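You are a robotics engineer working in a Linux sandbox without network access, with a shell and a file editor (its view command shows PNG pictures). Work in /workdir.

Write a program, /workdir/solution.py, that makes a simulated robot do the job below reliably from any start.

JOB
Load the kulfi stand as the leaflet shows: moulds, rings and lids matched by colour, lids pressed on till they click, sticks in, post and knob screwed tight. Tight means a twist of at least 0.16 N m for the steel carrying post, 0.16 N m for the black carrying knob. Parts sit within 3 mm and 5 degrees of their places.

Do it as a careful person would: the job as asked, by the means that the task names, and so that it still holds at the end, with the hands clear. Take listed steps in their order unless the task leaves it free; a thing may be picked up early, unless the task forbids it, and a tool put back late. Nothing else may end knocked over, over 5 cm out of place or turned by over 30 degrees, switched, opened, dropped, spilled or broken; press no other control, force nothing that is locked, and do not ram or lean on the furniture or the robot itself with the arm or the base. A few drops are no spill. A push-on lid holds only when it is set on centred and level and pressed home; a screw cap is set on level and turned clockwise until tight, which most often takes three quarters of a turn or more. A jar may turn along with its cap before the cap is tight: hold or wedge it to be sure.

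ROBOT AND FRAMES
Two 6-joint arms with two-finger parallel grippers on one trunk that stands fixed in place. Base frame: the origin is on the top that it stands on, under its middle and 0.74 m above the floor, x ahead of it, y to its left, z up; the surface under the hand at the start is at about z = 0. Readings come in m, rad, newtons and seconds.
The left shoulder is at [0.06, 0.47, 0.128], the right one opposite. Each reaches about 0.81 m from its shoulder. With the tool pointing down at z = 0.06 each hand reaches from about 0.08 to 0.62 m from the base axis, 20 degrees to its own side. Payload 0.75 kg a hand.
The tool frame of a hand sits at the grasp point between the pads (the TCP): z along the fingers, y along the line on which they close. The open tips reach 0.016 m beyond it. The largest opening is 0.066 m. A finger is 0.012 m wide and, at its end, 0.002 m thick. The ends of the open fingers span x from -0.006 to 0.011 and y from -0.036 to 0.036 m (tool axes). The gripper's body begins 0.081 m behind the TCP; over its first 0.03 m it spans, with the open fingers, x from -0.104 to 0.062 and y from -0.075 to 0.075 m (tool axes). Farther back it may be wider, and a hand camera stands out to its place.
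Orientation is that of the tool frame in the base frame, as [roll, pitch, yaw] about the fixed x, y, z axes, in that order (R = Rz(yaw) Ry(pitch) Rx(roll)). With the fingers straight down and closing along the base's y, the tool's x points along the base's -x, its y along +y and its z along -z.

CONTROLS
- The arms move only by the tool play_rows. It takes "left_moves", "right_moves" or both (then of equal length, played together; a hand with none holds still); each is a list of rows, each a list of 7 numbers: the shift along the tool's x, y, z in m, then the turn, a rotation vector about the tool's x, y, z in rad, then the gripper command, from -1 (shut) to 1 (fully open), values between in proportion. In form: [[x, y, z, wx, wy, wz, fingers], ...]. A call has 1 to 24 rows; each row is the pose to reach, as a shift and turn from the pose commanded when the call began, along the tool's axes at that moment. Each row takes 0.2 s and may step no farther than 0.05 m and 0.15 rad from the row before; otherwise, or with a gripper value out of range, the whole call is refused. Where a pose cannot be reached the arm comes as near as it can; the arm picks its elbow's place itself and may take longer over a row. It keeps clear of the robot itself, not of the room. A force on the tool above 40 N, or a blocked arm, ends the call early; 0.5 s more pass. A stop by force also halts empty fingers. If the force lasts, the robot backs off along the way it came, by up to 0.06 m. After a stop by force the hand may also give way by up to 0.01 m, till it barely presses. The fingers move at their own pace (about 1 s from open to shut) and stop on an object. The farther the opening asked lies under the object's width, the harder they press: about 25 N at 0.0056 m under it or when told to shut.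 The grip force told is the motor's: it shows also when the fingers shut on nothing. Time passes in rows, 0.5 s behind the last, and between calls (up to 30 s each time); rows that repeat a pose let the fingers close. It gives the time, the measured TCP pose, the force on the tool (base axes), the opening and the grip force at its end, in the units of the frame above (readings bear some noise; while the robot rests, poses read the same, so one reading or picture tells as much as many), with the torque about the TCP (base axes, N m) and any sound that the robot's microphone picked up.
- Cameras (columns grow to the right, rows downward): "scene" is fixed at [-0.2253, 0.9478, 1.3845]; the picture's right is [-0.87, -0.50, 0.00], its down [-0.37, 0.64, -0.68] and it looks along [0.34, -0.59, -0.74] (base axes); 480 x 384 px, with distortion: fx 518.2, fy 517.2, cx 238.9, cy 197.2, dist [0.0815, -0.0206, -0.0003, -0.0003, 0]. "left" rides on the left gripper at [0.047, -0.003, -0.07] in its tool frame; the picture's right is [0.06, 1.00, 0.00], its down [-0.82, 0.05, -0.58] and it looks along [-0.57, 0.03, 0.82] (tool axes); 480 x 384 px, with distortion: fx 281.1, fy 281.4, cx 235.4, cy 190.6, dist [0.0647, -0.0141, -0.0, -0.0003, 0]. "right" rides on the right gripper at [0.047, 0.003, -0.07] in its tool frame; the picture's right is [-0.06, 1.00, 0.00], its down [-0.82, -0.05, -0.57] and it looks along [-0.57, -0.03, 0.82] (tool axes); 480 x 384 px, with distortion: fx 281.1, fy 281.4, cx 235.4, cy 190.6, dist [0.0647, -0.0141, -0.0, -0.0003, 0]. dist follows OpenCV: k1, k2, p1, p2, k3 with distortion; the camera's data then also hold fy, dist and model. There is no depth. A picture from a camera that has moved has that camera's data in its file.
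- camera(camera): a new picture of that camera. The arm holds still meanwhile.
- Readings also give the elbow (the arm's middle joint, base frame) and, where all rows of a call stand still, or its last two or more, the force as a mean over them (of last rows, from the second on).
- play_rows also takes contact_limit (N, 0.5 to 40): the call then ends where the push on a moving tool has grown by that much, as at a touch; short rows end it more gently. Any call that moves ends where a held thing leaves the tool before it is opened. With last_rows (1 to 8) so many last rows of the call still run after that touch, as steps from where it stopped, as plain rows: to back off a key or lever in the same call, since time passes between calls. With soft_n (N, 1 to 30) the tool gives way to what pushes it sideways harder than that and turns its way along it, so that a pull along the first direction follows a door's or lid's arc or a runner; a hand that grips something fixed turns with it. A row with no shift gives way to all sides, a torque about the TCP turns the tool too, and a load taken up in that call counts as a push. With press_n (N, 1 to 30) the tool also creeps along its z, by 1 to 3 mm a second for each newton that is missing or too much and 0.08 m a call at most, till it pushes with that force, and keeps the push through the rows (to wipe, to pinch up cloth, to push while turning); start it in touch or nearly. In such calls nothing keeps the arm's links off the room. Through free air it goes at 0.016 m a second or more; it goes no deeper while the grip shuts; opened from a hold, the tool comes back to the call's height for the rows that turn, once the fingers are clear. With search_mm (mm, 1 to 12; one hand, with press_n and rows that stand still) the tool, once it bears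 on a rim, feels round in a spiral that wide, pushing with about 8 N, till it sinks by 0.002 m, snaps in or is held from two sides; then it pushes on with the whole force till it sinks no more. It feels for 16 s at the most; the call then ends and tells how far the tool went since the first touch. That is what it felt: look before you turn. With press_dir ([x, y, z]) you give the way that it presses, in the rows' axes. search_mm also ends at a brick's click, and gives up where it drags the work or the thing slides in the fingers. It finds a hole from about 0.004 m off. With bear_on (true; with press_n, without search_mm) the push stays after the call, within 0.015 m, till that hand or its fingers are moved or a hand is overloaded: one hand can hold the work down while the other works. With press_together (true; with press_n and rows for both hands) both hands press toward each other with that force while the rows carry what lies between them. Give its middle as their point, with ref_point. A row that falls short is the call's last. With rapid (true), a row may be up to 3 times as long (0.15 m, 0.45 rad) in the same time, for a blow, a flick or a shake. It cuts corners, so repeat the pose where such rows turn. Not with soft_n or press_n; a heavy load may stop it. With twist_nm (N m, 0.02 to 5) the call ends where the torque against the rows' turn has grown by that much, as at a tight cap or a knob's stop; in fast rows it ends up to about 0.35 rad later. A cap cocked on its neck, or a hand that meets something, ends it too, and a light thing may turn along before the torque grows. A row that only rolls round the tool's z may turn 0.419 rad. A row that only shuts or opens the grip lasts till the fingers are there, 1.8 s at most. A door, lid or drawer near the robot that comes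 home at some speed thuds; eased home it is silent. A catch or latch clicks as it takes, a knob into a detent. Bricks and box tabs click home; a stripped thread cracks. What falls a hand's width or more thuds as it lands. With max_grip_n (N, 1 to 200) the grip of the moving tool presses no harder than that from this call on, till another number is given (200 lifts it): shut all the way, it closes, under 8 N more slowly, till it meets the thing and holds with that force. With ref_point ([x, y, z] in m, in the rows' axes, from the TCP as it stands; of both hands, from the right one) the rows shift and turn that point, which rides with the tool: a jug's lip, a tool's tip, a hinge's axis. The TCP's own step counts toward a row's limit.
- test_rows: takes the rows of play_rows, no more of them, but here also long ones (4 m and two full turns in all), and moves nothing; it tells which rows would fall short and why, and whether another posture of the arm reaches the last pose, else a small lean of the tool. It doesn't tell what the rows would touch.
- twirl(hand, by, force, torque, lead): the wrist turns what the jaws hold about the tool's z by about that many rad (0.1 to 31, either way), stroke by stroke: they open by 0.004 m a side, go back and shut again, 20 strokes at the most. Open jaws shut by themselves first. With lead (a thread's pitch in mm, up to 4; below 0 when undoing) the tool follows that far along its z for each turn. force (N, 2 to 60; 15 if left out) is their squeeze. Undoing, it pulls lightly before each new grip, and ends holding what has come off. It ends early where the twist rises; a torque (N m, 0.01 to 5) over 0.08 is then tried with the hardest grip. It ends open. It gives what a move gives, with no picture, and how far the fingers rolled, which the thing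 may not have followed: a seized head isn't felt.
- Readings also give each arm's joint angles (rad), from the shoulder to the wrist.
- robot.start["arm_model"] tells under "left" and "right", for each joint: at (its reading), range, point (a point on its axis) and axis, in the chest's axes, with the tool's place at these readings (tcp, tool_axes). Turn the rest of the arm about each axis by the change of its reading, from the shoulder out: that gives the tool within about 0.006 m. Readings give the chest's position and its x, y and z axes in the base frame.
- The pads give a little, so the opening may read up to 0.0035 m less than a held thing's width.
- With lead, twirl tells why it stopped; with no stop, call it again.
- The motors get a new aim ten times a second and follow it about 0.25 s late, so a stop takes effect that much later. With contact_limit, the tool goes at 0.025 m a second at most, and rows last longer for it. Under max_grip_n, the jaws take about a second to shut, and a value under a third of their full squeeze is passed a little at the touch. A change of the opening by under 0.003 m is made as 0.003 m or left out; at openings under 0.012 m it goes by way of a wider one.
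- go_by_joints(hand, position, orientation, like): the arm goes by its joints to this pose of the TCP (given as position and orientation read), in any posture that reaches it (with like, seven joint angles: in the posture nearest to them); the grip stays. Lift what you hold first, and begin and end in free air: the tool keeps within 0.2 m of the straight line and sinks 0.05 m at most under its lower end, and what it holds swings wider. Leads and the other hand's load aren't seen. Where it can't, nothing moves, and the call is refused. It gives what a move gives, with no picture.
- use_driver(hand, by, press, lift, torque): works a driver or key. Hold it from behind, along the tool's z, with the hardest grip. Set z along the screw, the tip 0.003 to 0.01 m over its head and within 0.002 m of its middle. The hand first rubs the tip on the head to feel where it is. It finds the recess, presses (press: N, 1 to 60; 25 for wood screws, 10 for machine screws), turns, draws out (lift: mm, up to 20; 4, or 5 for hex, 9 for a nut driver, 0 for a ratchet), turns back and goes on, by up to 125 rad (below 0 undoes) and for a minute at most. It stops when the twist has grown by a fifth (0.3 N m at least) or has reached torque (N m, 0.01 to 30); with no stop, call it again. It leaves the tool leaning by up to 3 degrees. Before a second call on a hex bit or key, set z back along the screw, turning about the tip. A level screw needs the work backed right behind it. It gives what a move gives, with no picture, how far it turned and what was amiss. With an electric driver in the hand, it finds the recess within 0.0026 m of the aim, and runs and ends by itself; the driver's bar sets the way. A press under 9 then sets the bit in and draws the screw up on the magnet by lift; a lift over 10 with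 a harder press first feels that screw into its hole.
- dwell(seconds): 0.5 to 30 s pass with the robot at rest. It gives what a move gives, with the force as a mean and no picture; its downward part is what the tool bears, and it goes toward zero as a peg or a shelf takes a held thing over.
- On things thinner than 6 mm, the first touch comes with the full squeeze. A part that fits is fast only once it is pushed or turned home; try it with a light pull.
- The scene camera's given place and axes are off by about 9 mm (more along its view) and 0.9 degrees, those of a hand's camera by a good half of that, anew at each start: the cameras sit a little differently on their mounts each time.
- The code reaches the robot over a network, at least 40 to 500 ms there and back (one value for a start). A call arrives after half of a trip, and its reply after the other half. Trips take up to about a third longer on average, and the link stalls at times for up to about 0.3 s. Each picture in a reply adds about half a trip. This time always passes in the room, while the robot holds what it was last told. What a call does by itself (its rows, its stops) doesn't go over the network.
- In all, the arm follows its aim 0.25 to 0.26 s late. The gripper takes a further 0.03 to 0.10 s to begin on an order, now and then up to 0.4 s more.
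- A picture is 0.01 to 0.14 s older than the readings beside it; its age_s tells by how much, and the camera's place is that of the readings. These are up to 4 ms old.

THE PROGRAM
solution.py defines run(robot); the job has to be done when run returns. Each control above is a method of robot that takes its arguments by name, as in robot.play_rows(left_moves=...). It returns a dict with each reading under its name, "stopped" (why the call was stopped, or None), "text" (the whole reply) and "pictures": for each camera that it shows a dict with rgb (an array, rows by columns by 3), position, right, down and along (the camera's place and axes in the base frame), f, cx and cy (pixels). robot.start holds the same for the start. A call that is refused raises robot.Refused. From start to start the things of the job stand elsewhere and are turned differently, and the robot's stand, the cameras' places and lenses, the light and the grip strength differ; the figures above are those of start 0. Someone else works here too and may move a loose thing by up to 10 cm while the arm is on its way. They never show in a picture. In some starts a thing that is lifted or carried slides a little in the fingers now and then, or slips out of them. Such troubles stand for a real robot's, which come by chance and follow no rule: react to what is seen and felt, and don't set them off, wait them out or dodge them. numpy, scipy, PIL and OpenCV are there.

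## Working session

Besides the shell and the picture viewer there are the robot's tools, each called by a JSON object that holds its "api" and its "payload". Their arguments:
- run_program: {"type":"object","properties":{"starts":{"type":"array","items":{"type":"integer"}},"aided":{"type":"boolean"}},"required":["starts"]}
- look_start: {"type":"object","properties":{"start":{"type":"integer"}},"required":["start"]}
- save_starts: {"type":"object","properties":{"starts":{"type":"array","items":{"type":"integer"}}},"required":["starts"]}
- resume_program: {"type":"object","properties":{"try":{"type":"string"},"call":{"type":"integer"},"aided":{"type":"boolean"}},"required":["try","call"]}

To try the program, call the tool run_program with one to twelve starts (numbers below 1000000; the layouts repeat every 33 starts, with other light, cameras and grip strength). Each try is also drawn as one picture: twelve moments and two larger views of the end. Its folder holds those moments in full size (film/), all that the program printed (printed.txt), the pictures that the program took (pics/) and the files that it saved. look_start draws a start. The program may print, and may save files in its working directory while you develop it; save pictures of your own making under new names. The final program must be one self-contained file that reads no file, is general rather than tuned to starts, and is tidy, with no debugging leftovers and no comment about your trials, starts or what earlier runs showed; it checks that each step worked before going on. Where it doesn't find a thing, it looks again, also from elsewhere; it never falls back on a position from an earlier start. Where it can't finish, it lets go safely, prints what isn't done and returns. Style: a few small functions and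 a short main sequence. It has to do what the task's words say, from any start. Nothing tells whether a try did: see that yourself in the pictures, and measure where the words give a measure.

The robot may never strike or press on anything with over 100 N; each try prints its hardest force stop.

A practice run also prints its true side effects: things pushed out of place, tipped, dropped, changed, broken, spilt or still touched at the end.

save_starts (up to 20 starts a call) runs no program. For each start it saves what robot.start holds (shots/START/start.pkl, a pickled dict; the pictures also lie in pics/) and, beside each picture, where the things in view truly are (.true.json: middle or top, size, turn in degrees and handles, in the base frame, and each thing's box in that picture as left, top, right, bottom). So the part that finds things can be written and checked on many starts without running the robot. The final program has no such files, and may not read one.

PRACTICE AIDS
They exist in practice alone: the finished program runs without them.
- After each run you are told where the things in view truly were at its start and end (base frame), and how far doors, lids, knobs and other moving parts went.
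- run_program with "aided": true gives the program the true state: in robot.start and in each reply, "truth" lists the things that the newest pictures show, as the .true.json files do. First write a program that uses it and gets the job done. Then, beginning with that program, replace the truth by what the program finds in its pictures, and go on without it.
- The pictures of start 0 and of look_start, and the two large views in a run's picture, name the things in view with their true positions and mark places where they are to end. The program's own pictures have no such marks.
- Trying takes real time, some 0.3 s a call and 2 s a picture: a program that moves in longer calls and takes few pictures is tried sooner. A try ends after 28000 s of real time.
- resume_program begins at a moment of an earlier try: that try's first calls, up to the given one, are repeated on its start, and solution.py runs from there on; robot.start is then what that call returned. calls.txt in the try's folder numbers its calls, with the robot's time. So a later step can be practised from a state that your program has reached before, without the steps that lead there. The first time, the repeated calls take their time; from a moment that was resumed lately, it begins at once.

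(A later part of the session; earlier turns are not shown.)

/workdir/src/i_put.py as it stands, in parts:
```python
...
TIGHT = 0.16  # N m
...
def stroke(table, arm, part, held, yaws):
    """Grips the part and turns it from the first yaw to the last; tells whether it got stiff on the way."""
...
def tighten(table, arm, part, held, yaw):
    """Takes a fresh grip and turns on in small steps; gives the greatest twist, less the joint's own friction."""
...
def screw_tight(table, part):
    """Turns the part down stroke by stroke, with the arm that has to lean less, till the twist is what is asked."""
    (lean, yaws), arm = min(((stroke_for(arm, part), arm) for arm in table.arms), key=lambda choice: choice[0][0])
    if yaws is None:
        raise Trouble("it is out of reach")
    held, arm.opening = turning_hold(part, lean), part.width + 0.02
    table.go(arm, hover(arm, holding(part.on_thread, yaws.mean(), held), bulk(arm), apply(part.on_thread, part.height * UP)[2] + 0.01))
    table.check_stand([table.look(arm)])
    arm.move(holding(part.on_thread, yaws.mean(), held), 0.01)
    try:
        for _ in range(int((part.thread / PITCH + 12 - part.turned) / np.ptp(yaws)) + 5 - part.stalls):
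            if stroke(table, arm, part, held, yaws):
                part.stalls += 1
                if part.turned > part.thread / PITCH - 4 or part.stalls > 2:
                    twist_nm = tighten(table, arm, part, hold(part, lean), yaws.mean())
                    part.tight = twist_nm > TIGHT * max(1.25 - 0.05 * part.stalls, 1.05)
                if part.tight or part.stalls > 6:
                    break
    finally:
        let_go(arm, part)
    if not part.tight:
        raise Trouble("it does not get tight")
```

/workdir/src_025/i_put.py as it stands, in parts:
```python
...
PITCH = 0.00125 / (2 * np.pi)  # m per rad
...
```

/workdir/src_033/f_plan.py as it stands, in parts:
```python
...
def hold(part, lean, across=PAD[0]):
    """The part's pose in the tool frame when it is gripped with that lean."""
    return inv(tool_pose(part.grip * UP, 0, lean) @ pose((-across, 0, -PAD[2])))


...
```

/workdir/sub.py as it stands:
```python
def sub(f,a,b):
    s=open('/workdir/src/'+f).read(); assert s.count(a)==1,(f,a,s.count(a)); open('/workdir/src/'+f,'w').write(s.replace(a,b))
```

```bash
cd /workdir; for r in runs/03[123]_start*; do echo "$(basename $r): $(grep -h 'tighten\| screw \|stroke True' $r/notes.txt | tr -s ' ' | sed 's/^ *[0-9]* //' | tr '\n' ';' | cut -c1-260)"; done
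```

```text
031_start237: screw left 0.0 5.4;screw right 0.0 5.4;stroke True 25.0455;tighten 0.336;screw left 0.0 5.4;screw right 0.0 5.4;stroke True 38.2575;tighten 0.2434;
031_start243: screw left 0.0 5.4;screw right 0.55 1.6;stroke True 25.3166;tighten 0.3345;screw left 0.0 5.4;screw right 0.65 1.6;stroke True 37.8107;tighten 0.2704;
031_start245: screw left 0.0 5.4;screw right 0.25 1.6;stroke True 25.1209;tighten 0.2681;screw left 0.0 5.4;screw right 0.35 1.6;stroke True 42.9576;tighten 0.2329;
031_start246: screw left 0.55 1.6;screw right 0.0 5.4;stroke True 25.445;tighten 0.2329;screw left 0.6 1.6;screw right 0.0 5.4;stroke True 37.7729;tighten 0.2683;
031_start247: 
031_start249: screw left 0.0 5.4;screw right 0.7 1.6;stroke True 25.1019;tighten 0.307;screw left 0.0 5.4;screw right 0.75 1.6;stroke True 37.649;tighten 0.2317;
031_start251: screw left 0.0 5.4;screw right 0.05 2.4;stroke True 25.1707;tighten 0.2305;screw left 0.0 5.4;screw right 0.15 2.0;stroke True 37.6975;tighten 0.2903;
031_start255: screw left 0.15 1.6;screw right 0.0 5.4;stroke True 25.1142;tighten 0.2607;screw left 0.25 1.8;screw right 0.0 5.4;stroke True 37.8737;tighten 0.2574;
031_start260: 
031_start261: 
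031_start262: screw left 0.0 5.4;screw right 0.0 5.4;stroke True 25.0337;tighten 0.2827;screw left 0.0 5.4;screw right 0.15 2.0;stroke True 42.9495;tighten 0.3082;
031_start263: screw left 0.45 1.6;screw right 0.0 5.4;stroke True 25.3069;tighten 0.2754;screw left 0.55 1.6;screw right 0.0 5.4;stroke True 37.6592;tighten 0.2638;
032_start264: screw left 0.1 2.2;screw right 0.0 5.4;stroke True 25.1623;tighten 0.3585;screw left 0.15 1.8;screw right 0.05 2.4;stroke True 36.2142;tighten 0.0751;stroke True 37.3086;tighten 0.2266;
032_start273: screw left 0.05 2.0;screw right 0.6 1.6;stroke True 25.4043;tighten 0.2367;screw left 0.15 1.8;screw right 0.65 1.6;stroke True 18.1495;stroke True 37.4667;tighten 0.2714;
032_start277: 
032_start280: 
032_start281: 
032_start283: 
032_start285: 
032_start286: 
032_start289: 
032_start292: screw left 0.0 5.4;screw right 0.5 1.6;stroke True 25.1686;tighten 0.2372;screw left 0.0 5.4;screw right 0.55 1.6;stroke True 38.6031;tighten 0.238;
032_start293: screw left 0.0 5.4;screw right 0.0 5.4;stroke True 25.0925;tighten 0.2725;screw left 0.0 5.4;screw right 0.0 5.4;stroke True 37.7;tighten 0.2834;
032_start294: 
033_start298: screw left 0.15 2.0;screw right 0.2 1.8;stroke True 25.0047;tighten 0.2347;screw left 0.2 1.6;screw right 0.25 1.6;stroke True 38.2255;tighten 0.2427;
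033_start299: 
033_start300: screw left 0.0 5.4;screw right 0.35 1.6;stroke True 25.4947;tighten 0.275;screw left 0.0 5.4;screw right 0.45 1.6;stroke True 38.6011;tighten 0.2286;
033_start301: screw left 0.0 5.4;screw right 0.1 2.2;stroke True 25.655;tighten 0.2656;screw left 0.0 5.4;screw right 0.15 1.8;stroke True 37.7445;tighten 0.3032;
033_start310: screw left 0.0 5.4;screw right 0.6 1.6;stroke True 25.1344;tighten 0.3124;screw left 0.0 5.4;screw right 0.7 1.6;stroke True 42.9485;tighten 0.2738;
033_start313: screw left 0.45 1.6;screw right 0.15 1.6;stroke True 25.0138;tighten 0.224;screw left 0.55 1.6;screw right 0.2 1.6;stroke True 4.798;stroke True 8.2623;stroke True 9.9578;tighten 0.1288;stroke True 32.4856;tighten 0.1219;stroke True 36.5623;tighten 0.2369;
033_start314: screw left 0.1 2.4;screw right 0.45 1.6;stroke True 25.0932;tighten 0.2295;screw left 0.15 1.8;screw right 0.55 1.6;stroke True 37.6535;tighten 0.2337;
033_start316: screw left 0.15 2.2;screw right 0.0 5.4;stroke True 25.416;tighten 0.2306;screw left 0.2 1.8;screw right 0.0 5.4;stroke True 37.7712;tighten 0.3028;
033_start318: screw left 0.15 1.8;screw right 0.05 2.2;stroke True 24.9284;tighten 0.2595;screw left 0.25 1.8;screw right 0.1 1.6;stroke True 37.4187;tighten 0.2202;
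033_start319: screw left 0.2 1.8;screw right 0.0 5.4;stroke True 30.8852;tighten 0.2931;screw left 0.25 1.6;screw right 0.0 5.4;stroke True 37.9197;tighten 0.2637;
033_start322: screw left 0.4 1.8;screw right 0.0 5.4;stroke True 25.242;tighten 0.2427;screw left 0.45 1.6;screw right 0.0 5.4;stroke True 37.6191;tighten 0.3245;
033_start327: screw left 0.4 1.6;screw right 0.0 5.4;stroke True 25.042;tighten 0.3088;screw left 0.5 1.6;screw right 0.0 5.4;stroke True 37.6691;tighten 0.2407;grep: runs/031_start247/notes.txt: No such file or directory
grep: runs/031_start261/notes.txt: No such file or directory
grep: runs/032_start277/notes.txt: No such file or directory
grep: runs/032_start280/notes.txt: No such file or directory
grep: runs/032_start281/notes.txt: No such file or directory
grep: runs/032_start283/notes.txt: No such file or directory
grep: runs/032_start285/notes.txt: No such file or directory
grep: runs/032_start286/notes.txt: No such file or directory
grep: runs/032_start289/notes.txt: No such file or directory
grep: runs/032_start294/notes.txt: No such file or directory
```

```bash
cd /workdir; python3 - <<'E'
import glob,re
for r in sorted(glob.glob('runs/03[123]_start*/notes.txt')):
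    seq=[]; out=[]
    for l in open(r):
        w=l.split()
        if len(w)>2 and w[1]=='twist': seq.append(float(w[2]))
        if len(w)>2 and w[1]=='tighten':
            out.append('idle %.2f: '%seq[0]+' '.join('%.2f'%(s-seq[0]) for s in seq[1:])); seq=[]
    print(r[5:17],' | '.join(out))
E
```

```text
031_start237 idle 0.03: 0.34 | idle 0.06: 0.19 0.20 0.19 0.20 0.24
031_start243 idle 0.08: 0.19 0.20 0.22 0.33 | idle 0.08: 0.19 0.22 0.27
031_start245 idle 0.04: 0.27 | idle 0.08: 0.23
031_start246 idle 0.09: 0.23 | idle 0.07: 0.27
031_start249 idle 0.06: 0.31 | idle 0.09: 0.23
031_start251 idle 0.08: 0.21 0.23 | idle 0.07: 0.29
031_start255 idle 0.09: 0.26 | idle 0.08: 0.26
031_start260 
031_start262 idle 0.07: 0.28 | idle 0.08: 0.31
031_start263 idle 0.05: 0.28 | idle 0.07: 0.26
032_start264 idle 0.07: 0.36 | idle 0.07: 0.04 0.02 0.04 0.06 0.05 0.05 0.08 0.05 0.04 0.05 0.06 0.04 | idle 0.07: 0.21 0.21 0.21 0.19 0.20 0.23
032_start273 idle 0.06: 0.17 0.24 | idle 0.07: 0.15 0.22 0.19 0.20 0.14 0.19 0.19 0.18 0.27
032_start292 idle 0.07: 0.24 | idle 0.08: 0.18 0.20 0.21 0.21 0.24
032_start293 idle 0.07: 0.27 | idle 0.07: 0.04 0.16 0.28
033_start298 idle 0.07: 0.16 0.16 0.22 0.23 | idle 0.08: 0.20 0.15 0.21 0.24
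033_start299 
033_start300 idle 0.05: 0.27 | idle 0.07: 0.23
033_start301 idle 0.07: 0.19 0.18 0.08 0.15 0.17 0.27 | idle 0.07: 0.30
033_start310 idle 0.06: 0.31 | idle 0.05: 0.27
033_start313 idle 0.06: 0.22 | idle 0.06: 0.08 0.09 0.10 0.09 0.09 0.12 0.10 0.11 0.13 0.11 0.10 0.13 | idle 0.09: 0.03 0.08 0.09 0.07 0.10 0.12 0.11 0.11 0.09 0.10 0.11 0.12 | idle 0.08: 0.22 0.24
033_start314 idle 0.06: 0.22 0.21 0.18 0.18 0.12 0.15 0.16 0.23 | idle 0.03: 0.19 0.23
033_start316 idle 0.07: 0.23 | idle 0.06: 0.30
033_start318 idle 0.09: 0.19 0.22 0.26 | idle 0.09: 0.18 0.18 0.18 0.19 0.20 0.19 0.14 0.09 0.03 -0.03 0.11 0.22
033_start319 idle 0.06: 0.29 | idle 0.09: 0.26
033_start322 idle 0.07: 0.20 0.16 0.19 0.24 | idle 0.04: 0.32
033_start327 idle 0.09: 0.31 | idle 0.09: 0.24
```

```bash
cd /workdir; python3 - <<'E'
from sub import sub
sub('i_put.py', '''        for _ in range(int((part.thread / PITCH + 12 - part.turned) / np.ptp(yaws)) + 5 - part.stalls):
            if stroke(table, arm, part, held, yaws):
                part.stalls += 1
                if part.turned > part.thread / PITCH - 4 or part.stalls > 2:
                    twist_nm = tighten(table, arm, part, hold(part, lean), yaws.mean())
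                    part.tight = twist_nm > TIGHT * max(1.25 - 0.05 * part.stalls, 1.05)
                if part.tight or part.stalls > 6:
                    break
''', '''        for _ in range(int((part.thread / PITCH + 12 - part.turned) / np.ptp(yaws)) + 6 - part.stalls):
            part.stalls = part.stalls + 1 if stroke(table, arm, part, held, yaws) else 0
            if part.stalls > (0 if part.turned > part.thread / PITCH - 4 else 1):
                twist_nm = tighten(table, arm, part, hold(part, lean), yaws.mean())
                part.tight = twist_nm > TIGHT * max(1.3 - 0.05 * part.stalls, 1.05)
            if part.tight or part.stalls > 5:
                break
''')
E
./build.sh ex/full.py; cat ex/full.py; time python3 mock.py 5 2>&1 | tail -8
```

```text
_run, _Table = run, Table
def run(robot):
    robot = Logged(robot); made = []
    path = resume_path(robot)
    def make(arms):
        made.append(restore(robot, path) if path else _Table(arms)); return made[0]
    G['Table'] = make
    if path:
        _insist = insist
        G['insist'] = lambda name, step, *a: None if name in ('stand', 'table') or step is screw_tight and a[1].tight else _insist(name, step, *a)
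    try:
        _run(robot)
    except Capped:
        note('CAPPED'); print('CAPPED')
    finally:
        note('END real', round(time.time() - robot.t0), 'cpu', round(time.process_time()), 'MB', __import__('resource').getrusage(0).ru_maxrss // 1024)
        dump(errors=[a.errors for a in made[0].arms])
        print(len(robot.log), 'calls;', '; '.join(' '.join(n.split()[2:]) for n in NOTES if 'TROUBLE' in n)[:600])
5 473 calls 3088 rows 22s [0.0, 0.1, 0.0, 0.2] grL l 0.20 c0.0
real	0m23.230s
user	0m20.960s
sys	0m2.457s
```

{"api": "run_program", "payload": {"starts": [330,331,332,333,335,337,338,340,341,353,356,357]}}

```text
start 330: the program ran to its end; ended at 1520 s after 954 calls; force stops 0; side effects: none; picture: runs/034_start330/film.png
truly, at the start (base frame, m): kulfi stand middle [0.343, -0.012, 0.034], turned -90.0 degrees; red kulfi mould middle [0.413, 0.149, 0.054], turned -88.0 degrees; kulfi stick middle [0.489, -0.252, 0.051], turned -113.0 degrees; yellow kulfi mould middle [0.333, 0.28, 0.048], turned 24.0 degrees; kulfi stick middle [0.468, -0.302, 0.051], turned -113.0 degrees; green kulfi mould middle [0.488, 0.152, 0.054], turned -88.0 degrees; kulfi stick middle [0.446, -0.353, 0.051], turned -113.0 degrees; blue kulfi mould middle [0.167, 0.2, 0.048], turned -6.0 degrees; kulfi stick middle [0.544, -0.275, 0.051], turned -113.0 degrees; orange kulfi mould middle [0.41, 0.229, 0.054], turned -88.0 degrees; kulfi stick middle [0.523, -0.326, 0.051], turned -113.0 degrees; purple kulfi mould middle [0.485, 0.232, 0.054], turned -88.0 degrees; kulfi stick middle [0.501, -0.376, 0.051], turned -113.0 degrees; red mould lid middle [0.348, -0.324, 0.007], turned -21.0 degrees; yellow mould lid middle [0.221, -0.396,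 0.007], turned -75.0 degrees; green mould lid middle [0.109, -0.129, 0.007], turned -42.0 degrees
truly, at the end (base frame, m): kulfi stand middle [0.343, -0.014, 0.034], turned -91.0 degrees; red kulfi mould middle [0.343, -0.082, 0.056], turned -92.0 degrees; kulfi stick middle [0.402, -0.05, 0.101], turned -94.0 degrees; yellow kulfi mould middle [0.402, -0.049, 0.056], turned 1.0 degrees; kulfi stick middle [0.344, 0.054, 0.101], turned -95.0 degrees; green kulfi mould middle [0.403, 0.02, 0.056], turned -105.0 degrees; kulfi stick middle [0.403, 0.02, 0.101], turned -74.0 degrees; blue kulfi mould middle [0.344, 0.054, 0.056], turned 7.0 degrees; kulfi stick middle [0.284, -0.047, 0.101], turned -75.0 degrees; orange kulfi mould middle [0.284, 0.02, 0.056], turned -117.0 degrees; kulfi stick middle [0.343, -0.082, 0.101], turned -75.0 degrees; purple kulfi mould middle [0.284, -0.047, 0.056], turned -127.0 degrees; kulfi stick middle [0.284, 0.021, 0.101], turned -60.0 degrees; red mould lid middle [0.343, -0.082, 0.101], turned 5.0 degrees; yellow mould lid middle [0.402, -0.049, 0.101], turned -51.0 degrees; green mould lid middle [0.403, 0.02, 0.101], turned 8.0 degrees
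954 calls; it did not go in

start 331: the program ran to its end; ended at 1858 s after 1158 calls; force stops 0; side effects: none; picture: runs/034_start331/film.png
truly, at the start (base frame, m): kulfi stand middle [0.378, 0.005, 0.034], turned -95.0 degrees; red kulfi mould middle [0.327, 0.181, 0.054], turned -91.0 degrees; kulfi stick middle [0.387, -0.19, 0.051], turned -80.0 degrees; yellow kulfi mould middle [0.11, 0.292, 0.048], turned 72.0 degrees; kulfi stick middle [0.396, -0.244, 0.051], turned -80.0 degrees; green kulfi mould middle [0.402, 0.18, 0.054], turned -91.0 degrees; kulfi stick middle [0.405, -0.299, 0.051], turned -80.0 degrees; blue kulfi mould middle [0.206, 0.06, 0.048], turned -62.0 degrees; kulfi stick middle [0.446, -0.18, 0.051], turned -80.0 degrees; orange kulfi mould middle [0.329, 0.261, 0.054], turned -91.0 degrees; kulfi stick middle [0.455, -0.234, 0.051], turned -80.0 degrees; purple kulfi mould middle [0.404, 0.26, 0.054], turned -91.0 degrees; kulfi stick middle [0.464, -0.289, 0.051], turned -80.0 degrees; red mould lid middle [0.297, -0.247, 0.007], turned -90.0 degrees; yellow mould lid middle [0.196, -0.325, 0.007], turned 61.0 degrees; green mould lid middle [0.103, -0.032, 0.007], turned -79.0 degrees
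truly, at the end (base frame, m): kulfi stand middle [0.378, 0.005, 0.034], turned -95.0 degrees; red kulfi mould middle [0.371, -0.063, 0.056], turned -69.0 degrees; kulfi stick middle [0.322, 0.044, 0.101], turned -59.0 degrees; yellow kulfi mould middle [0.433, -0.034, 0.056], turned 54.0 degrees; kulfi stick middle [0.44, 0.032, 0.101], turned -68.0 degrees; green kulfi mould middle [0.44, 0.033, 0.056], turned -82.0 degrees; kulfi stick middle [0.384, 0.074, 0.101], turned -46.0 degrees; blue kulfi mould middle [0.384, 0.074, 0.056], turned -42.0 degrees; kulfi stick middle [0.371, -0.063, 0.101], turned -68.0 degrees; orange kulfi mould middle [0.322, 0.044, 0.056], turned -113.0 degrees; kulfi stick middle [0.315, -0.024, 0.101], turned -49.0 degrees; purple kulfi mould middle [0.316, -0.024, 0.056], turned -123.0 degrees; kulfi stick middle [0.433, -0.034, 0.101], turned -54.0 degrees; red mould lid middle [0.371, -0.063, 0.101], turned -133.0 degrees; yellow mould lid middle [0.433, -0.034, 0.101], turned 64.0 degrees; green mould lid middle [0.44, 0.033, 0.101], turned 61.0 degrees
1158 calls; it has been moved; it did not go in

start 332: the program ran to its end; ended at 1292 s after 780 calls; force stops 0; side effects: none; picture: runs/034_start332/film.png
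truly, at the start (base frame, m): kulfi stand middle [0.343, 0.055, 0.034], turned 0.0 degrees; red kulfi mould middle [0.417, 0.229, 0.054], turned -98.0 degrees; kulfi stick middle [0.462, -0.106, 0.051], turned -102.0 degrees; yellow kulfi mould middle [0.232, 0.382, 0.048], turned -167.0 degrees; kulfi stick middle [0.451, -0.16, 0.051], turned -102.0 degrees; green kulfi mould middle [0.491, 0.217, 0.054], turned -98.0 degrees; kulfi stick middle [0.44, -0.214, 0.051], turned -102.0 degrees; blue kulfi mould middle [0.218, 0.24, 0.048], turned -105.0 degrees; kulfi stick middle [0.52, -0.119, 0.051], turned -102.0 degrees; orange kulfi mould middle [0.25, 0.309, 0.048], turned -152.0 degrees; kulfi stick middle [0.509, -0.172, 0.051], turned -102.0 degrees; purple kulfi mould middle [0.503, 0.297, 0.054], turned -98.0 degrees; kulfi stick middle [0.498, -0.226, 0.051], turned -102.0 degrees; red mould lid middle [0.268, -0.226, 0.007], turned -60.0 degrees; yellow mould lid middle [0.161, -0.317, 0.007], turned 148.0 degrees; green mould lid middle [0.17, -0.092, 0.007], turned 168.0 degrees
truly, at the end (base frame, m): kulfi stand middle [0.34, 0.056, 0.034], turned -1.0 degrees; red kulfi mould middle [0.408, 0.055, 0.056], turned -152.0 degrees; kulfi stick middle [0.272, 0.058, 0.101], turned -59.0 degrees; yellow kulfi mould middle [0.376, 0.115, 0.056], turned 171.0 degrees; kulfi stick middle [0.408, 0.055, 0.101], turned -65.0 degrees; green kulfi mould middle [0.307, 0.117, 0.056], turned -125.0 degrees; kulfi stick middle [0.376, 0.114, 0.101], turned -88.0 degrees; blue kulfi mould middle [0.272, 0.058, 0.056], turned -112.0 degrees; kulfi stick middle [0.305, -0.001, 0.101], turned -82.0 degrees; orange kulfi mould middle [0.304, -0.001, 0.056],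 turned -158.0 degrees; kulfi stick middle [0.372, -0.003, 0.101], turned -81.0 degrees; purple kulfi mould middle [0.372, -0.003, 0.056], turned -133.0 degrees; kulfi stick middle [0.307, 0.116, 0.101], turned -56.0 degrees; red mould lid middle [0.408, 0.055, 0.101], turned -74.0 degrees; yellow mould lid middle [0.376, 0.115, 0.101], turned -159.0 degrees; green mould lid middle [0.307, 0.117, 0.101], turned -151.0 degrees
780 calls;

start 333: the program ran to its end; ended at 1380 s after 793 calls; force stops 0; side effects: none; picture: runs/034_start333/film.png
truly, at the start (base frame, m): kulfi stand middle [0.361, 0.05, 0.034], turned -90.0 degrees; red kulfi mould middle [0.356, 0.192, 0.048], turned 151.0 degrees; kulfi stick middle [0.421, -0.137, 0.051], turned -68.0 degrees; yellow kulfi mould middle [0.141, 0.213, 0.048], turned -40.0 degrees; kulfi stick middle [0.442, -0.188, 0.051], turned -68.0 degrees; green kulfi mould middle [0.445, 0.245, 0.054], turned -90.0 degrees; kulfi stick middle [0.462, -0.239, 0.051], turned -68.0 degrees; blue kulfi mould middle [0.278, 0.191, 0.048], turned 69.0 degrees; kulfi stick middle [0.477, -0.115, 0.051], turned -68.0 degrees; orange kulfi mould middle [0.254, 0.413, 0.048], turned -150.0 degrees; kulfi stick middle [0.497, -0.166, 0.051], turned -68.0 degrees; purple kulfi mould middle [0.445, 0.325, 0.054], turned -90.0 degrees; kulfi stick middle [0.518, -0.217, 0.051], turned -68.0 degrees; red mould lid middle [0.346, -0.216, 0.007], turned -85.0 degrees; yellow mould lid middle [0.202, -0.29, 0.007], turned 64.0 degrees; green mould lid middle [0.269, -0.098, 0.007], turned 24.0 degrees
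truly, at the end (base frame, m): kulfi stand middle [0.36, 0.051, 0.034], turned -90.0 degrees; red kulfi mould middle [0.359, -0.017, 0.056], turned 135.0 degrees; kulfi stick middle [0.36, -0.017, 0.101], turned -56.0 degrees; yellow kulfi mould middle [0.419, 0.017, 0.056], turned -19.0 degrees; kulfi stick middle [0.3, 0.018, 0.101], turned -43.0 degrees; green kulfi mould middle [0.419, 0.085, 0.056], turned -88.0 degrees; kulfi stick middle [0.361, 0.12, 0.101], turned -58.0 degrees; blue kulfi mould middle [0.361, 0.12, 0.056], turned 72.0 degrees; kulfi stick middle [0.301, 0.086, 0.101], turned -37.0 degrees; orange kulfi mould middle [0.301, 0.086, 0.056], turned 169.0 degrees; kulfi stick middle [0.419, 0.017, 0.101], turned -48.0 degrees; purple kulfi mould middle [0.301, 0.018, 0.056], turned -133.0 degrees; kulfi stick middle [0.419, 0.085, 0.101], turned -69.0 degrees; red mould lid middle [0.359, -0.017, 0.101], turned -122.0 degrees; yellow mould lid middle [0.419, 0.017, 0.101], turned -19.0 degrees; green mould lid middle [0.419, 0.085, 0.101], turned 12.0 degrees
793 calls; it did not go in; it did not go in

start 335: the program ran to its end; ended at 1266 s after 787 calls; force stops 0; side effects: none; picture: runs/034_start335/film.png
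truly, at the start (base frame, m): kulfi stand middle [0.318, 0.027, 0.034], turned -91.0 degrees; red kulfi mould middle [0.382, 0.204, 0.054], turned -93.0 degrees; kulfi stick middle [0.451, -0.119, 0.051], turned -89.0 degrees; yellow kulfi mould middle [0.137, 0.21, 0.048], turned 45.0 degrees; kulfi stick middle [0.452, -0.174, 0.051], turned -89.0 degrees; green kulfi mould middle [0.457, 0.201, 0.054], turned -93.0 degrees; kulfi stick middle [0.454, -0.229, 0.051], turned -89.0 degrees; kulfi stick middle [0.511, -0.117, 0.051], turned -89.0 degrees; orange kulfi mould middle [0.386, 0.284, 0.054], turned -93.0 degrees; kulfi stick middle [0.512, -0.172, 0.051], turned -89.0 degrees; purple kulfi mould middle [0.461, 0.281, 0.054], turned -93.0 degrees; kulfi stick middle [0.514, -0.227, 0.051], turned -89.0 degrees; red mould lid middle [0.327, -0.203, 0.007], turned -117.0 degrees; yellow mould lid middle [0.116, -0.291, 0.007], turned 166.0 degrees; green mould lid middle [0.152, -0.087, 0.007], turned 163.0 degrees; blue mould lid middle [0.351, -0.332, 0.007], turned -166.0 degrees
truly, at the end (base frame, m): kulfi stand middle [0.318, 0.028, 0.034], turned -91.0 degrees; red kulfi mould middle [0.317, -0.039, 0.056], turned -114.0 degrees; kulfi stick middle [0.317, -0.039, 0.101], turned -61.0 degrees; yellow kulfi mould middle [0.377, -0.006, 0.056], turned 56.0 degrees; kulfi stick middle [0.378, 0.062, 0.101], turned -66.0 degrees; green kulfi mould middle [0.378, 0.062, 0.056], turned -93.0 degrees; kulfi stick middle [0.32, 0.097, 0.101], turned -46.0 degrees; blue kulfi mould middle [0.319, 0.097, 0.056], turned -147.0 degrees; kulfi stick middle [0.26, -0.005, 0.101], turned -45.0 degrees; orange kulfi mould middle [0.26, 0.063, 0.056], turned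 -126.0 degrees; kulfi stick middle [0.377, -0.007, 0.101], turned -67.0 degrees; purple kulfi mould middle [0.259, -0.005, 0.056], turned -136.0 degrees; kulfi stick middle [0.26, 0.064, 0.101], turned -48.0 degrees; red mould lid middle [0.317, -0.039, 0.101], turned -100.0 degrees; yellow mould lid middle [0.377, -0.006, 0.101], turned 147.0 degrees; green mould lid middle [0.378, 0.062, 0.101], turned -160.0 degrees
787 calls; it did not go in; it did not go in

start 337: the program ran to its end; ended at 1347 s after 779 calls; force stops 0; side effects: none; picture: runs/034_start337/film.png
truly, at the start (base frame, m): kulfi stand middle [0.234, -0.012, 0.034], turned -94.0 degrees; red kulfi mould middle [0.245, 0.206, 0.054], turned -95.0 degrees; kulfi stick middle [0.337, -0.208, 0.051], turned -104.0 degrees; yellow kulfi mould middle [-0.046, 0.156, 0.048], turned 32.0 degrees; kulfi stick middle [0.324, -0.261, 0.051], turned -104.0 degrees; green kulfi mould middle [0.32, 0.199, 0.054], turned -95.0 degrees; kulfi stick middle [0.311, -0.315, 0.051], turned -104.0 degrees; blue kulfi mould middle [0.085, 0.064, 0.048], turned -142.0 degrees; kulfi stick middle [0.395, -0.223, 0.051], turned -104.0 degrees; orange kulfi mould middle [0.252, 0.286, 0.054], turned -95.0 degrees; kulfi stick middle [0.382, -0.276, 0.051], turned -104.0 degrees; purple kulfi mould middle [0.327, 0.279, 0.054], turned -95.0 degrees; kulfi stick middle [0.369, -0.329, 0.051], turned -104.0 degrees; red mould lid middle [0.207, -0.256, 0.007], turned -15.0 degrees; yellow mould lid middle [-0.053, -0.324, 0.007], turned -64.0 degrees; green mould lid middle [-0.003, -0.135, 0.007], turned 143.0 degrees
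truly, at the end (base frame, m): kulfi stand middle [0.233, -0.012, 0.034], turned -94.0 degrees; red kulfi mould middle [0.228, -0.08, 0.056], turned -112.0 degrees; kulfi stick middle [0.172, -0.041, 0.101], turned -71.0 degrees; yellow kulfi mould middle [0.289, -0.049, 0.056], turned 41.0 degrees; kulfi stick middle [0.238, 0.056, 0.101], turned -72.0 degrees; green kulfi mould middle [0.295, 0.019, 0.056], turned -111.0 degrees; kulfi stick middle [0.228, -0.08, 0.101], turned -68.0 degrees; blue kulfi mould middle [0.239, 0.056, 0.056], turned -88.0 degrees; kulfi stick middle [0.289, -0.049, 0.101], turned -83.0 degrees; orange kulfi mould middle [0.177, 0.026, 0.056], turned -125.0 degrees; kulfi stick middle [0.295, 0.018, 0.101], turned -71.0 degrees; purple kulfi mould middle [0.172, -0.041, 0.056], turned -139.0 degrees; kulfi stick middle [0.177, 0.026, 0.101], turned -49.0 degrees; red mould lid middle [0.228, -0.08, 0.101], turned 13.0 degrees; yellow mould lid middle [0.289, -0.049, 0.101], turned -131.0 degrees; green mould lid middle [0.295, 0.019, 0.101], turned 124.0 degrees
779 calls; it did not go in; it did not go in; it did not go in

start 338: the program ran to its end; ended at 1658 s after 828 calls; force stops 0; side effects: none; picture: runs/034_start338/film.png
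truly, at the start (base frame, m): kulfi stand middle [0.352, 0.05, 0.034], turned -169.0 degrees; red kulfi mould middle [0.452, 0.253, 0.054], turned -84.0 degrees; kulfi stick middle [0.454, -0.139, 0.051], turned -102.0 degrees; yellow kulfi mould middle [0.28, 0.333, 0.048], turned -139.0 degrees; kulfi stick middle [0.443, -0.193, 0.051], turned -102.0 degrees; green kulfi mould middle [0.527, 0.261, 0.054], turned -84.0 degrees; kulfi stick middle [0.433, -0.247, 0.051], turned -102.0 degrees; blue kulfi mould middle [0.177, 0.082, 0.048], turned -166.0 degrees; orange kulfi mould middle [0.445, 0.333, 0.054], turned -84.0 degrees; kulfi stick middle [0.502, -0.205, 0.051], turned -102.0 degrees; purple kulfi mould middle [0.519, 0.34, 0.054], turned -84.0 degrees; kulfi stick middle [0.491, -0.259, 0.051], turned -102.0 degrees; red mould lid middle [0.355, -0.236, 0.007], turned -68.0 degrees; yellow mould lid middle [0.264, -0.287, 0.007], turned 130.0 degrees; green mould lid middle [0.173, 0.01, 0.007], turned -79.0 degrees; blue mould lid middle [0.429, -0.377, 0.007], turned -45.0 degrees
truly, at the end (base frame, m): kulfi stand middle [0.355, 0.061, 0.034], turned -164.0 degrees; red kulfi mould middle [0.289, 0.042, 0.056], turned -94.0 degrees; kulfi stick middle [0.305, 0.108, 0.101], turned -70.0 degrees; yellow kulfi mould middle [0.338, -0.005, 0.056], turned -127.0 degrees; kulfi stick middle [0.42, 0.08, 0.101], turned -75.0 degrees; green kulfi mould middle [0.404, 0.014, 0.056], turned -144.0 degrees; kulfi stick middle [0.371, 0.127, 0.101], turned -80.0 degrees; blue kulfi mould middle [0.42, 0.08, 0.056], turned -154.0 degrees; kulfi stick middle [0.338, -0.004, 0.101], turned -72.0 degrees; orange kulfi mould middle [0.371, 0.127, 0.056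], turned -108.0 degrees; kulfi stick middle [0.289, 0.042, 0.101], turned -60.0 degrees; purple kulfi mould middle [0.306, 0.108, 0.056], turned -118.0 degrees; kulfi stick middle [0.405, 0.014, 0.101], turned -67.0 degrees; red mould lid middle [0.289, 0.042, 0.101], turned 0.0 degrees; yellow mould lid middle [0.338, -0.005, 0.101], turned 152.0 degrees; green mould lid middle [0.404, 0.014, 0.101], turned -113.0 degrees
828 calls;

start 340: the program ran to its end; ended at 1882 s after 1146 calls; force stops 0; side effects: none; picture: runs/034_start340/film.png
truly, at the start (base frame, m): kulfi stand middle [0.396, 0.027, 0.034], turned -91.0 degrees; red kulfi mould middle [0.25, 0.122, 0.048], turned 49.0 degrees; kulfi stick middle [0.418, -0.133, 0.051], turned -88.0 degrees; yellow kulfi mould middle [0.21, 0.33, 0.048], turned 108.0 degrees; kulfi stick middle [0.42, -0.188, 0.051], turned -88.0 degrees; green kulfi mould middle [0.445, 0.245, 0.054], turned -90.0 degrees; kulfi stick middle [0.422, -0.243, 0.051], turned -88.0 degrees; blue kulfi mould middle [0.161, 0.124, 0.048], turned -150.0 degrees; kulfi stick middle [0.478, -0.131, 0.051], turned -88.0 degrees; orange kulfi mould middle [0.37, 0.325, 0.054], turned -90.0 degrees; kulfi stick middle [0.48, -0.186, 0.051], turned -88.0 degrees; purple kulfi mould middle [0.445, 0.325, 0.054], turned -90.0 degrees; kulfi stick middle [0.482, -0.241, 0.051], turned -88.0 degrees; red mould lid middle [0.295, -0.232, 0.007], turned -89.0 degrees; yellow mould lid middle [0.193, -0.324, 0.007], turned 78.0 degrees; green mould lid middle [0.116, 0.01, 0.007], turned 154.0 degrees
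truly, at the end (base frame, m): kulfi stand middle [0.395, 0.027, 0.034], turned -91.0 degrees; red kulfi mould middle [0.394, -0.041, 0.056], turned 28.0 degrees; kulfi stick middle [0.335, -0.005, 0.101], turned -71.0 degrees; yellow kulfi mould middle [0.454, -0.008, 0.056], turned 102.0 degrees; kulfi stick middle [0.397, 0.095, 0.101], turned -87.0 degrees; green kulfi mould middle [0.455, 0.06, 0.056], turned -88.0 degrees; kulfi stick middle [0.455, 0.059, 0.101], turned -84.0 degrees; blue kulfi mould middle [0.397, 0.095, 0.056], turned -123.0 degrees; kulfi stick middle [0.394, -0.041, 0.101], turned -69.0 degrees; orange kulfi mould middle [0.337, 0.063, 0.056], turned -121.0 degrees; kulfi stick middle [0.337, 0.063, 0.101], turned -61.0 degrees; purple kulfi mould middle [0.335, -0.005, 0.056], turned -129.0 degrees; kulfi stick middle [0.453, -0.009, 0.101], turned -78.0 degrees; red mould lid middle [0.394, -0.041, 0.101], turned -117.0 degrees; yellow mould lid middle [0.454, -0.008, 0.101], turned 63.0 degrees; green mould lid middle [0.455, 0.06, 0.101], turned -82.0 degrees
1146 calls; it has been moved; it did not go in

start 341: the program ran to its end; ended at 1435 s after 840 calls; force stops 0; side effects: none; picture: runs/034_start341/film.png
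truly, at the start (base frame, m): kulfi stand middle [0.295, -0.011, 0.034], turned -82.0 degrees; red kulfi mould middle [0.272, 0.137, 0.048], turned 175.0 degrees; kulfi stick middle [0.441, -0.165, 0.051], turned -90.0 degrees; yellow kulfi mould middle [0.189, 0.301, 0.048], turned 8.0 degrees; kulfi stick middle [0.442, -0.22, 0.051], turned -90.0 degrees; green kulfi mould middle [0.395, 0.195, 0.054], turned -90.0 degrees; kulfi stick middle [0.442, -0.275, 0.051], turned -90.0 degrees; blue kulfi mould middle [0.082, 0.059, 0.048], turned -69.0 degrees; kulfi stick middle [0.501, -0.164, 0.051], turned -90.0 degrees; orange kulfi mould middle [0.32, 0.275, 0.054], turned -90.0 degrees; kulfi stick middle [0.502, -0.219, 0.051], turned -90.0 degrees; purple kulfi mould middle [0.395, 0.275, 0.054], turned -90.0 degrees; kulfi stick middle [0.502, -0.274, 0.051], turned -90.0 degrees; red mould lid middle [0.365, -0.289, 0.007], turned -6.0 degrees; yellow mould lid middle [0.304, -0.472, 0.007], turned 17.0 degrees; green mould lid middle [0.125, -0.15, 0.007], turned 96.0 degrees
truly, at the end (base frame, m): kulfi stand middle [0.295, -0.012, 0.034], turned -83.0 degrees; red kulfi mould middle [0.304, -0.08, 0.056], turned 165.0 degrees; kulfi stick middle [0.359, -0.037, 0.101], turned -68.0 degrees; yellow kulfi mould middle [0.358, -0.038, 0.056], turned -34.0 degrees; kulfi stick middle [0.287, 0.055, 0.101], turned -57.0 degrees; green kulfi mould middle [0.35, 0.029, 0.056], turned -108.0 degrees; kulfi stick middle [0.349, 0.029, 0.101], turned -49.0 degrees; blue kulfi mould middle [0.287, 0.055, 0.056], turned -4.0 degrees; kulfi stick middle [0.24, -0.053, 0.101], turned -57.0 degrees; orange kulfi mould middle [0.232, 0.014, 0.056], turned -122.0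 degrees; kulfi stick middle [0.304, -0.08, 0.101], turned -62.0 degrees; purple kulfi mould middle [0.24, -0.053, 0.056], turned -131.0 degrees; kulfi stick middle [0.232, 0.015, 0.101], turned -41.0 degrees; red mould lid middle [0.304, -0.08, 0.101], turned 20.0 degrees; yellow mould lid middle [0.358, -0.038, 0.101], turned 75.0 degrees; green mould lid middle [0.35, 0.029, 0.101], turned 94.0 degrees
840 calls; it did not go in; it did not go in; it did not go in

start 353: the program ran to its end; ended at 1389 s after 818 calls; force stops 0; side effects: none; picture: runs/034_start353/film.png
truly, at the start (base frame, m): kulfi stand middle [0.34, 0.048, 0.034], turned -74.0 degrees; red kulfi mould middle [0.415, 0.241, 0.054], turned -89.0 degrees; kulfi stick middle [0.47, -0.132, 0.051], turned -85.0 degrees; yellow kulfi mould middle [0.274, 0.399, 0.048], turned -58.0 degrees; kulfi stick middle [0.474, -0.187, 0.051], turned -85.0 degrees; green kulfi mould middle [0.49, 0.242, 0.054], turned -89.0 degrees; kulfi stick middle [0.479, -0.241, 0.051], turned -85.0 degrees; blue kulfi mould middle [0.153, 0.182, 0.048], turned 174.0 degrees; kulfi stick middle [0.53, -0.127, 0.051], turned -85.0 degrees; orange kulfi mould middle [0.415, 0.321, 0.054], turned -89.0 degrees; kulfi stick middle [0.534, -0.182, 0.051], turned -85.0 degrees; purple kulfi mould middle [0.49, 0.322, 0.054], turned -89.0 degrees; kulfi stick middle [0.539, -0.237, 0.051], turned -85.0 degrees; red mould lid middle [0.358, -0.228, 0.007], turned -103.0 degrees; yellow mould lid middle [0.327, -0.336, 0.007], turned -102.0 degrees; green mould lid middle [0.147, -0.037, 0.007], turned -111.0 degrees
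truly, at the end (base frame, m): kulfi stand middle [0.344, 0.057, 0.034], turned -69.0 degrees; red kulfi mould middle [0.368, -0.006, 0.056], turned -90.0 degrees; kulfi stick middle [0.41, 0.046, 0.101], turned -64.0 degrees; yellow kulfi mould middle [0.411, 0.047, 0.056], turned -119.0 degrees; kulfi stick middle [0.319, 0.121, 0.101], turned -51.0 degrees; green kulfi mould middle [0.386, 0.11, 0.056], turned -105.0 degrees; kulfi stick middle [0.386, 0.11, 0.101], turned -48.0 degrees; blue kulfi mould middle [0.319, 0.121, 0.056], turned -179.0 degrees; kulfi stick middle [0.301, 0.005, 0.101], turned -55.0 degrees; orange kulfi mould middle [0.276, 0.068, 0.056], turned -125.0 degrees; kulfi stick middle [0.368, -0.006, 0.101], turned -58.0 degrees; purple kulfi mould middle [0.301, 0.004, 0.056], turned -130.0 degrees; kulfi stick middle [0.276, 0.068, 0.101], turned -35.0 degrees; red mould lid middle [0.368, -0.006, 0.101], turned -80.0 degrees; yellow mould lid middle [0.411, 0.047, 0.101], turned -69.0 degrees; green mould lid middle [0.386, 0.11, 0.101], turned -74.0 degrees
818 calls; it did not go in; it did not go in

start 356: the program ran to its end; ended at 1360 s after 814 calls; force stops 0; side effects: none; picture: runs/034_start356/film.png
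truly, at the start (base frame, m): kulfi stand middle [0.33, 0.041, 0.034], turned 179.0 degrees; red kulfi mould middle [0.406, 0.235, 0.054], turned -70.0 degrees; kulfi stick middle [0.431, -0.167, 0.051], turned -80.0 degrees; yellow kulfi mould middle [0.206, 0.36, 0.048], turned 82.0 degrees; kulfi stick middle [0.44, -0.221, 0.051], turned -80.0 degrees; green kulfi mould middle [0.476, 0.261, 0.054], turned -70.0 degrees; kulfi stick middle [0.45, -0.275, 0.051], turned -80.0 degrees; blue kulfi mould middle [0.167, 0.198, 0.048], turned -169.0 degrees; kulfi stick middle [0.49, -0.156, 0.051], turned -80.0 degrees; orange kulfi mould middle [0.378, 0.31, 0.054], turned -70.0 degrees; kulfi stick middle [0.499, -0.21, 0.051], turned -80.0 degrees; purple kulfi mould middle [0.448, 0.336, 0.054], turned -70.0 degrees; kulfi stick middle [0.509, -0.265, 0.051], turned -80.0 degrees; red mould lid middle [0.309, -0.204, 0.007], turned -71.0 degrees; green mould lid middle [0.124, -0.067, 0.007], turned 90.0 degrees; blue mould lid middle [0.376, -0.369, 0.007], turned 133.0 degrees
truly, at the end (base frame, m): kulfi stand middle [0.329, 0.042, 0.034], turned 179.0 degrees; red kulfi mould middle [0.261, 0.044, 0.056], turned -99.0 degrees; kulfi stick middle [0.293, -0.016, 0.101], turned -58.0 degrees; yellow kulfi mould middle [0.293, -0.016, 0.056], turned 70.0 degrees; kulfi stick middle [0.295, 0.102, 0.101], turned -45.0 degrees; green kulfi mould middle [0.361, -0.018, 0.056], turned -100.0 degrees; kulfi stick middle [0.364, 0.101, 0.101], turned -40.0 degrees; blue kulfi mould middle [0.397, 0.041, 0.056], turned -170.0 degrees; kulfi stick middle [0.361, -0.017, 0.101], turned -61.0 degrees; orange kulfi mould middle [0.364, 0.101, 0.056], turned -96.0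 degrees; kulfi stick middle [0.26, 0.044, 0.101], turned -42.0 degrees; kulfi stick middle [0.396, 0.041, 0.101], turned -45.0 degrees; red mould lid middle [0.261, 0.044, 0.101], turned -48.0 degrees; yellow mould lid middle [0.293, -0.016, 0.101], turned 38.0 degrees; green mould lid middle [0.361, -0.018, 0.101], turned 47.0 degrees; blue mould lid middle [0.397, 0.041, 0.101], turned -172.0 degrees
814 calls; it did not go in; it did not go in; it did not go in; it did not go in

start 357: the program ran to its end; ended at 1309 s after 805 calls; force stops 0; side effects: none; picture: runs/034_start357/film.png
truly, at the start (base frame, m): kulfi stand middle [0.363, 0.044, 0.034], turned -91.0 degrees; red kulfi mould middle [0.311, 0.231, 0.054], turned 162.0 degrees; kulfi stick middle [0.452, -0.16, 0.051], turned -74.0 degrees; yellow kulfi mould middle [0.203, 0.388, 0.048], turned -83.0 degrees; kulfi stick middle [0.467, -0.213, 0.051], turned -74.0 degrees; green kulfi mould middle [0.486, 0.186, 0.048], turned -88.0 degrees; kulfi stick middle [0.482, -0.266, 0.051], turned -74.0 degrees; blue kulfi mould middle [0.225, 0.253, 0.048], turned -53.0 degrees; kulfi stick middle [0.51, -0.144, 0.051], turned -74.0 degrees; orange kulfi mould middle [0.383, 0.315, 0.054], turned -87.0 degrees; kulfi stick middle [0.525, -0.197, 0.051], turned -74.0 degrees; purple kulfi mould middle [0.457, 0.318, 0.054], turned -87.0 degrees; kulfi stick middle [0.54, -0.25, 0.051], turned -74.0 degrees; red mould lid middle [0.332, -0.244, 0.007], turned -142.0 degrees; yellow mould lid middle [0.227, -0.289, 0.007], turned -32.0 degrees; green mould lid middle [0.233, -0.108, 0.007], turned -73.0 degrees
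truly, at the end (base frame, m): kulfi stand middle [0.363, 0.044, 0.034], turned -91.0 degrees; red kulfi mould middle [0.361, -0.024, 0.056], turned 146.0 degrees; kulfi stick middle [0.364, 0.111, 0.101], turned -50.0 degrees; yellow kulfi mould middle [0.421, 0.009, 0.056], turned -102.0 degrees; kulfi stick middle [0.421, 0.009, 0.101], turned -49.0 degrees; green kulfi mould middle [0.422, 0.078, 0.056], turned -102.0 degrees; kulfi stick middle [0.304, 0.079, 0.101], turned -35.0 degrees; blue kulfi mould middle [0.364, 0.111, 0.056], turned -52.0 degrees; kulfi stick middle [0.423, 0.078, 0.101], turned -50.0 degrees; orange kulfi mould middle [0.304, 0.079, 0.056], turned -121.0 degrees; kulfi stick middle [0.303, 0.011, 0.101], turned -40.0 degrees; purple kulfi mould middle [0.303, 0.011, 0.056], turned -130.0 degrees; kulfi stick middle [0.361, -0.025, 0.101], turned -41.0 degrees; red mould lid middle [0.361, -0.024, 0.101], turned -178.0 degrees; yellow mould lid middle [0.421, 0.009, 0.101], turned -26.0 degrees; green mould lid middle [0.422, 0.078, 0.101], turned -66.0 degrees
805 calls;
```

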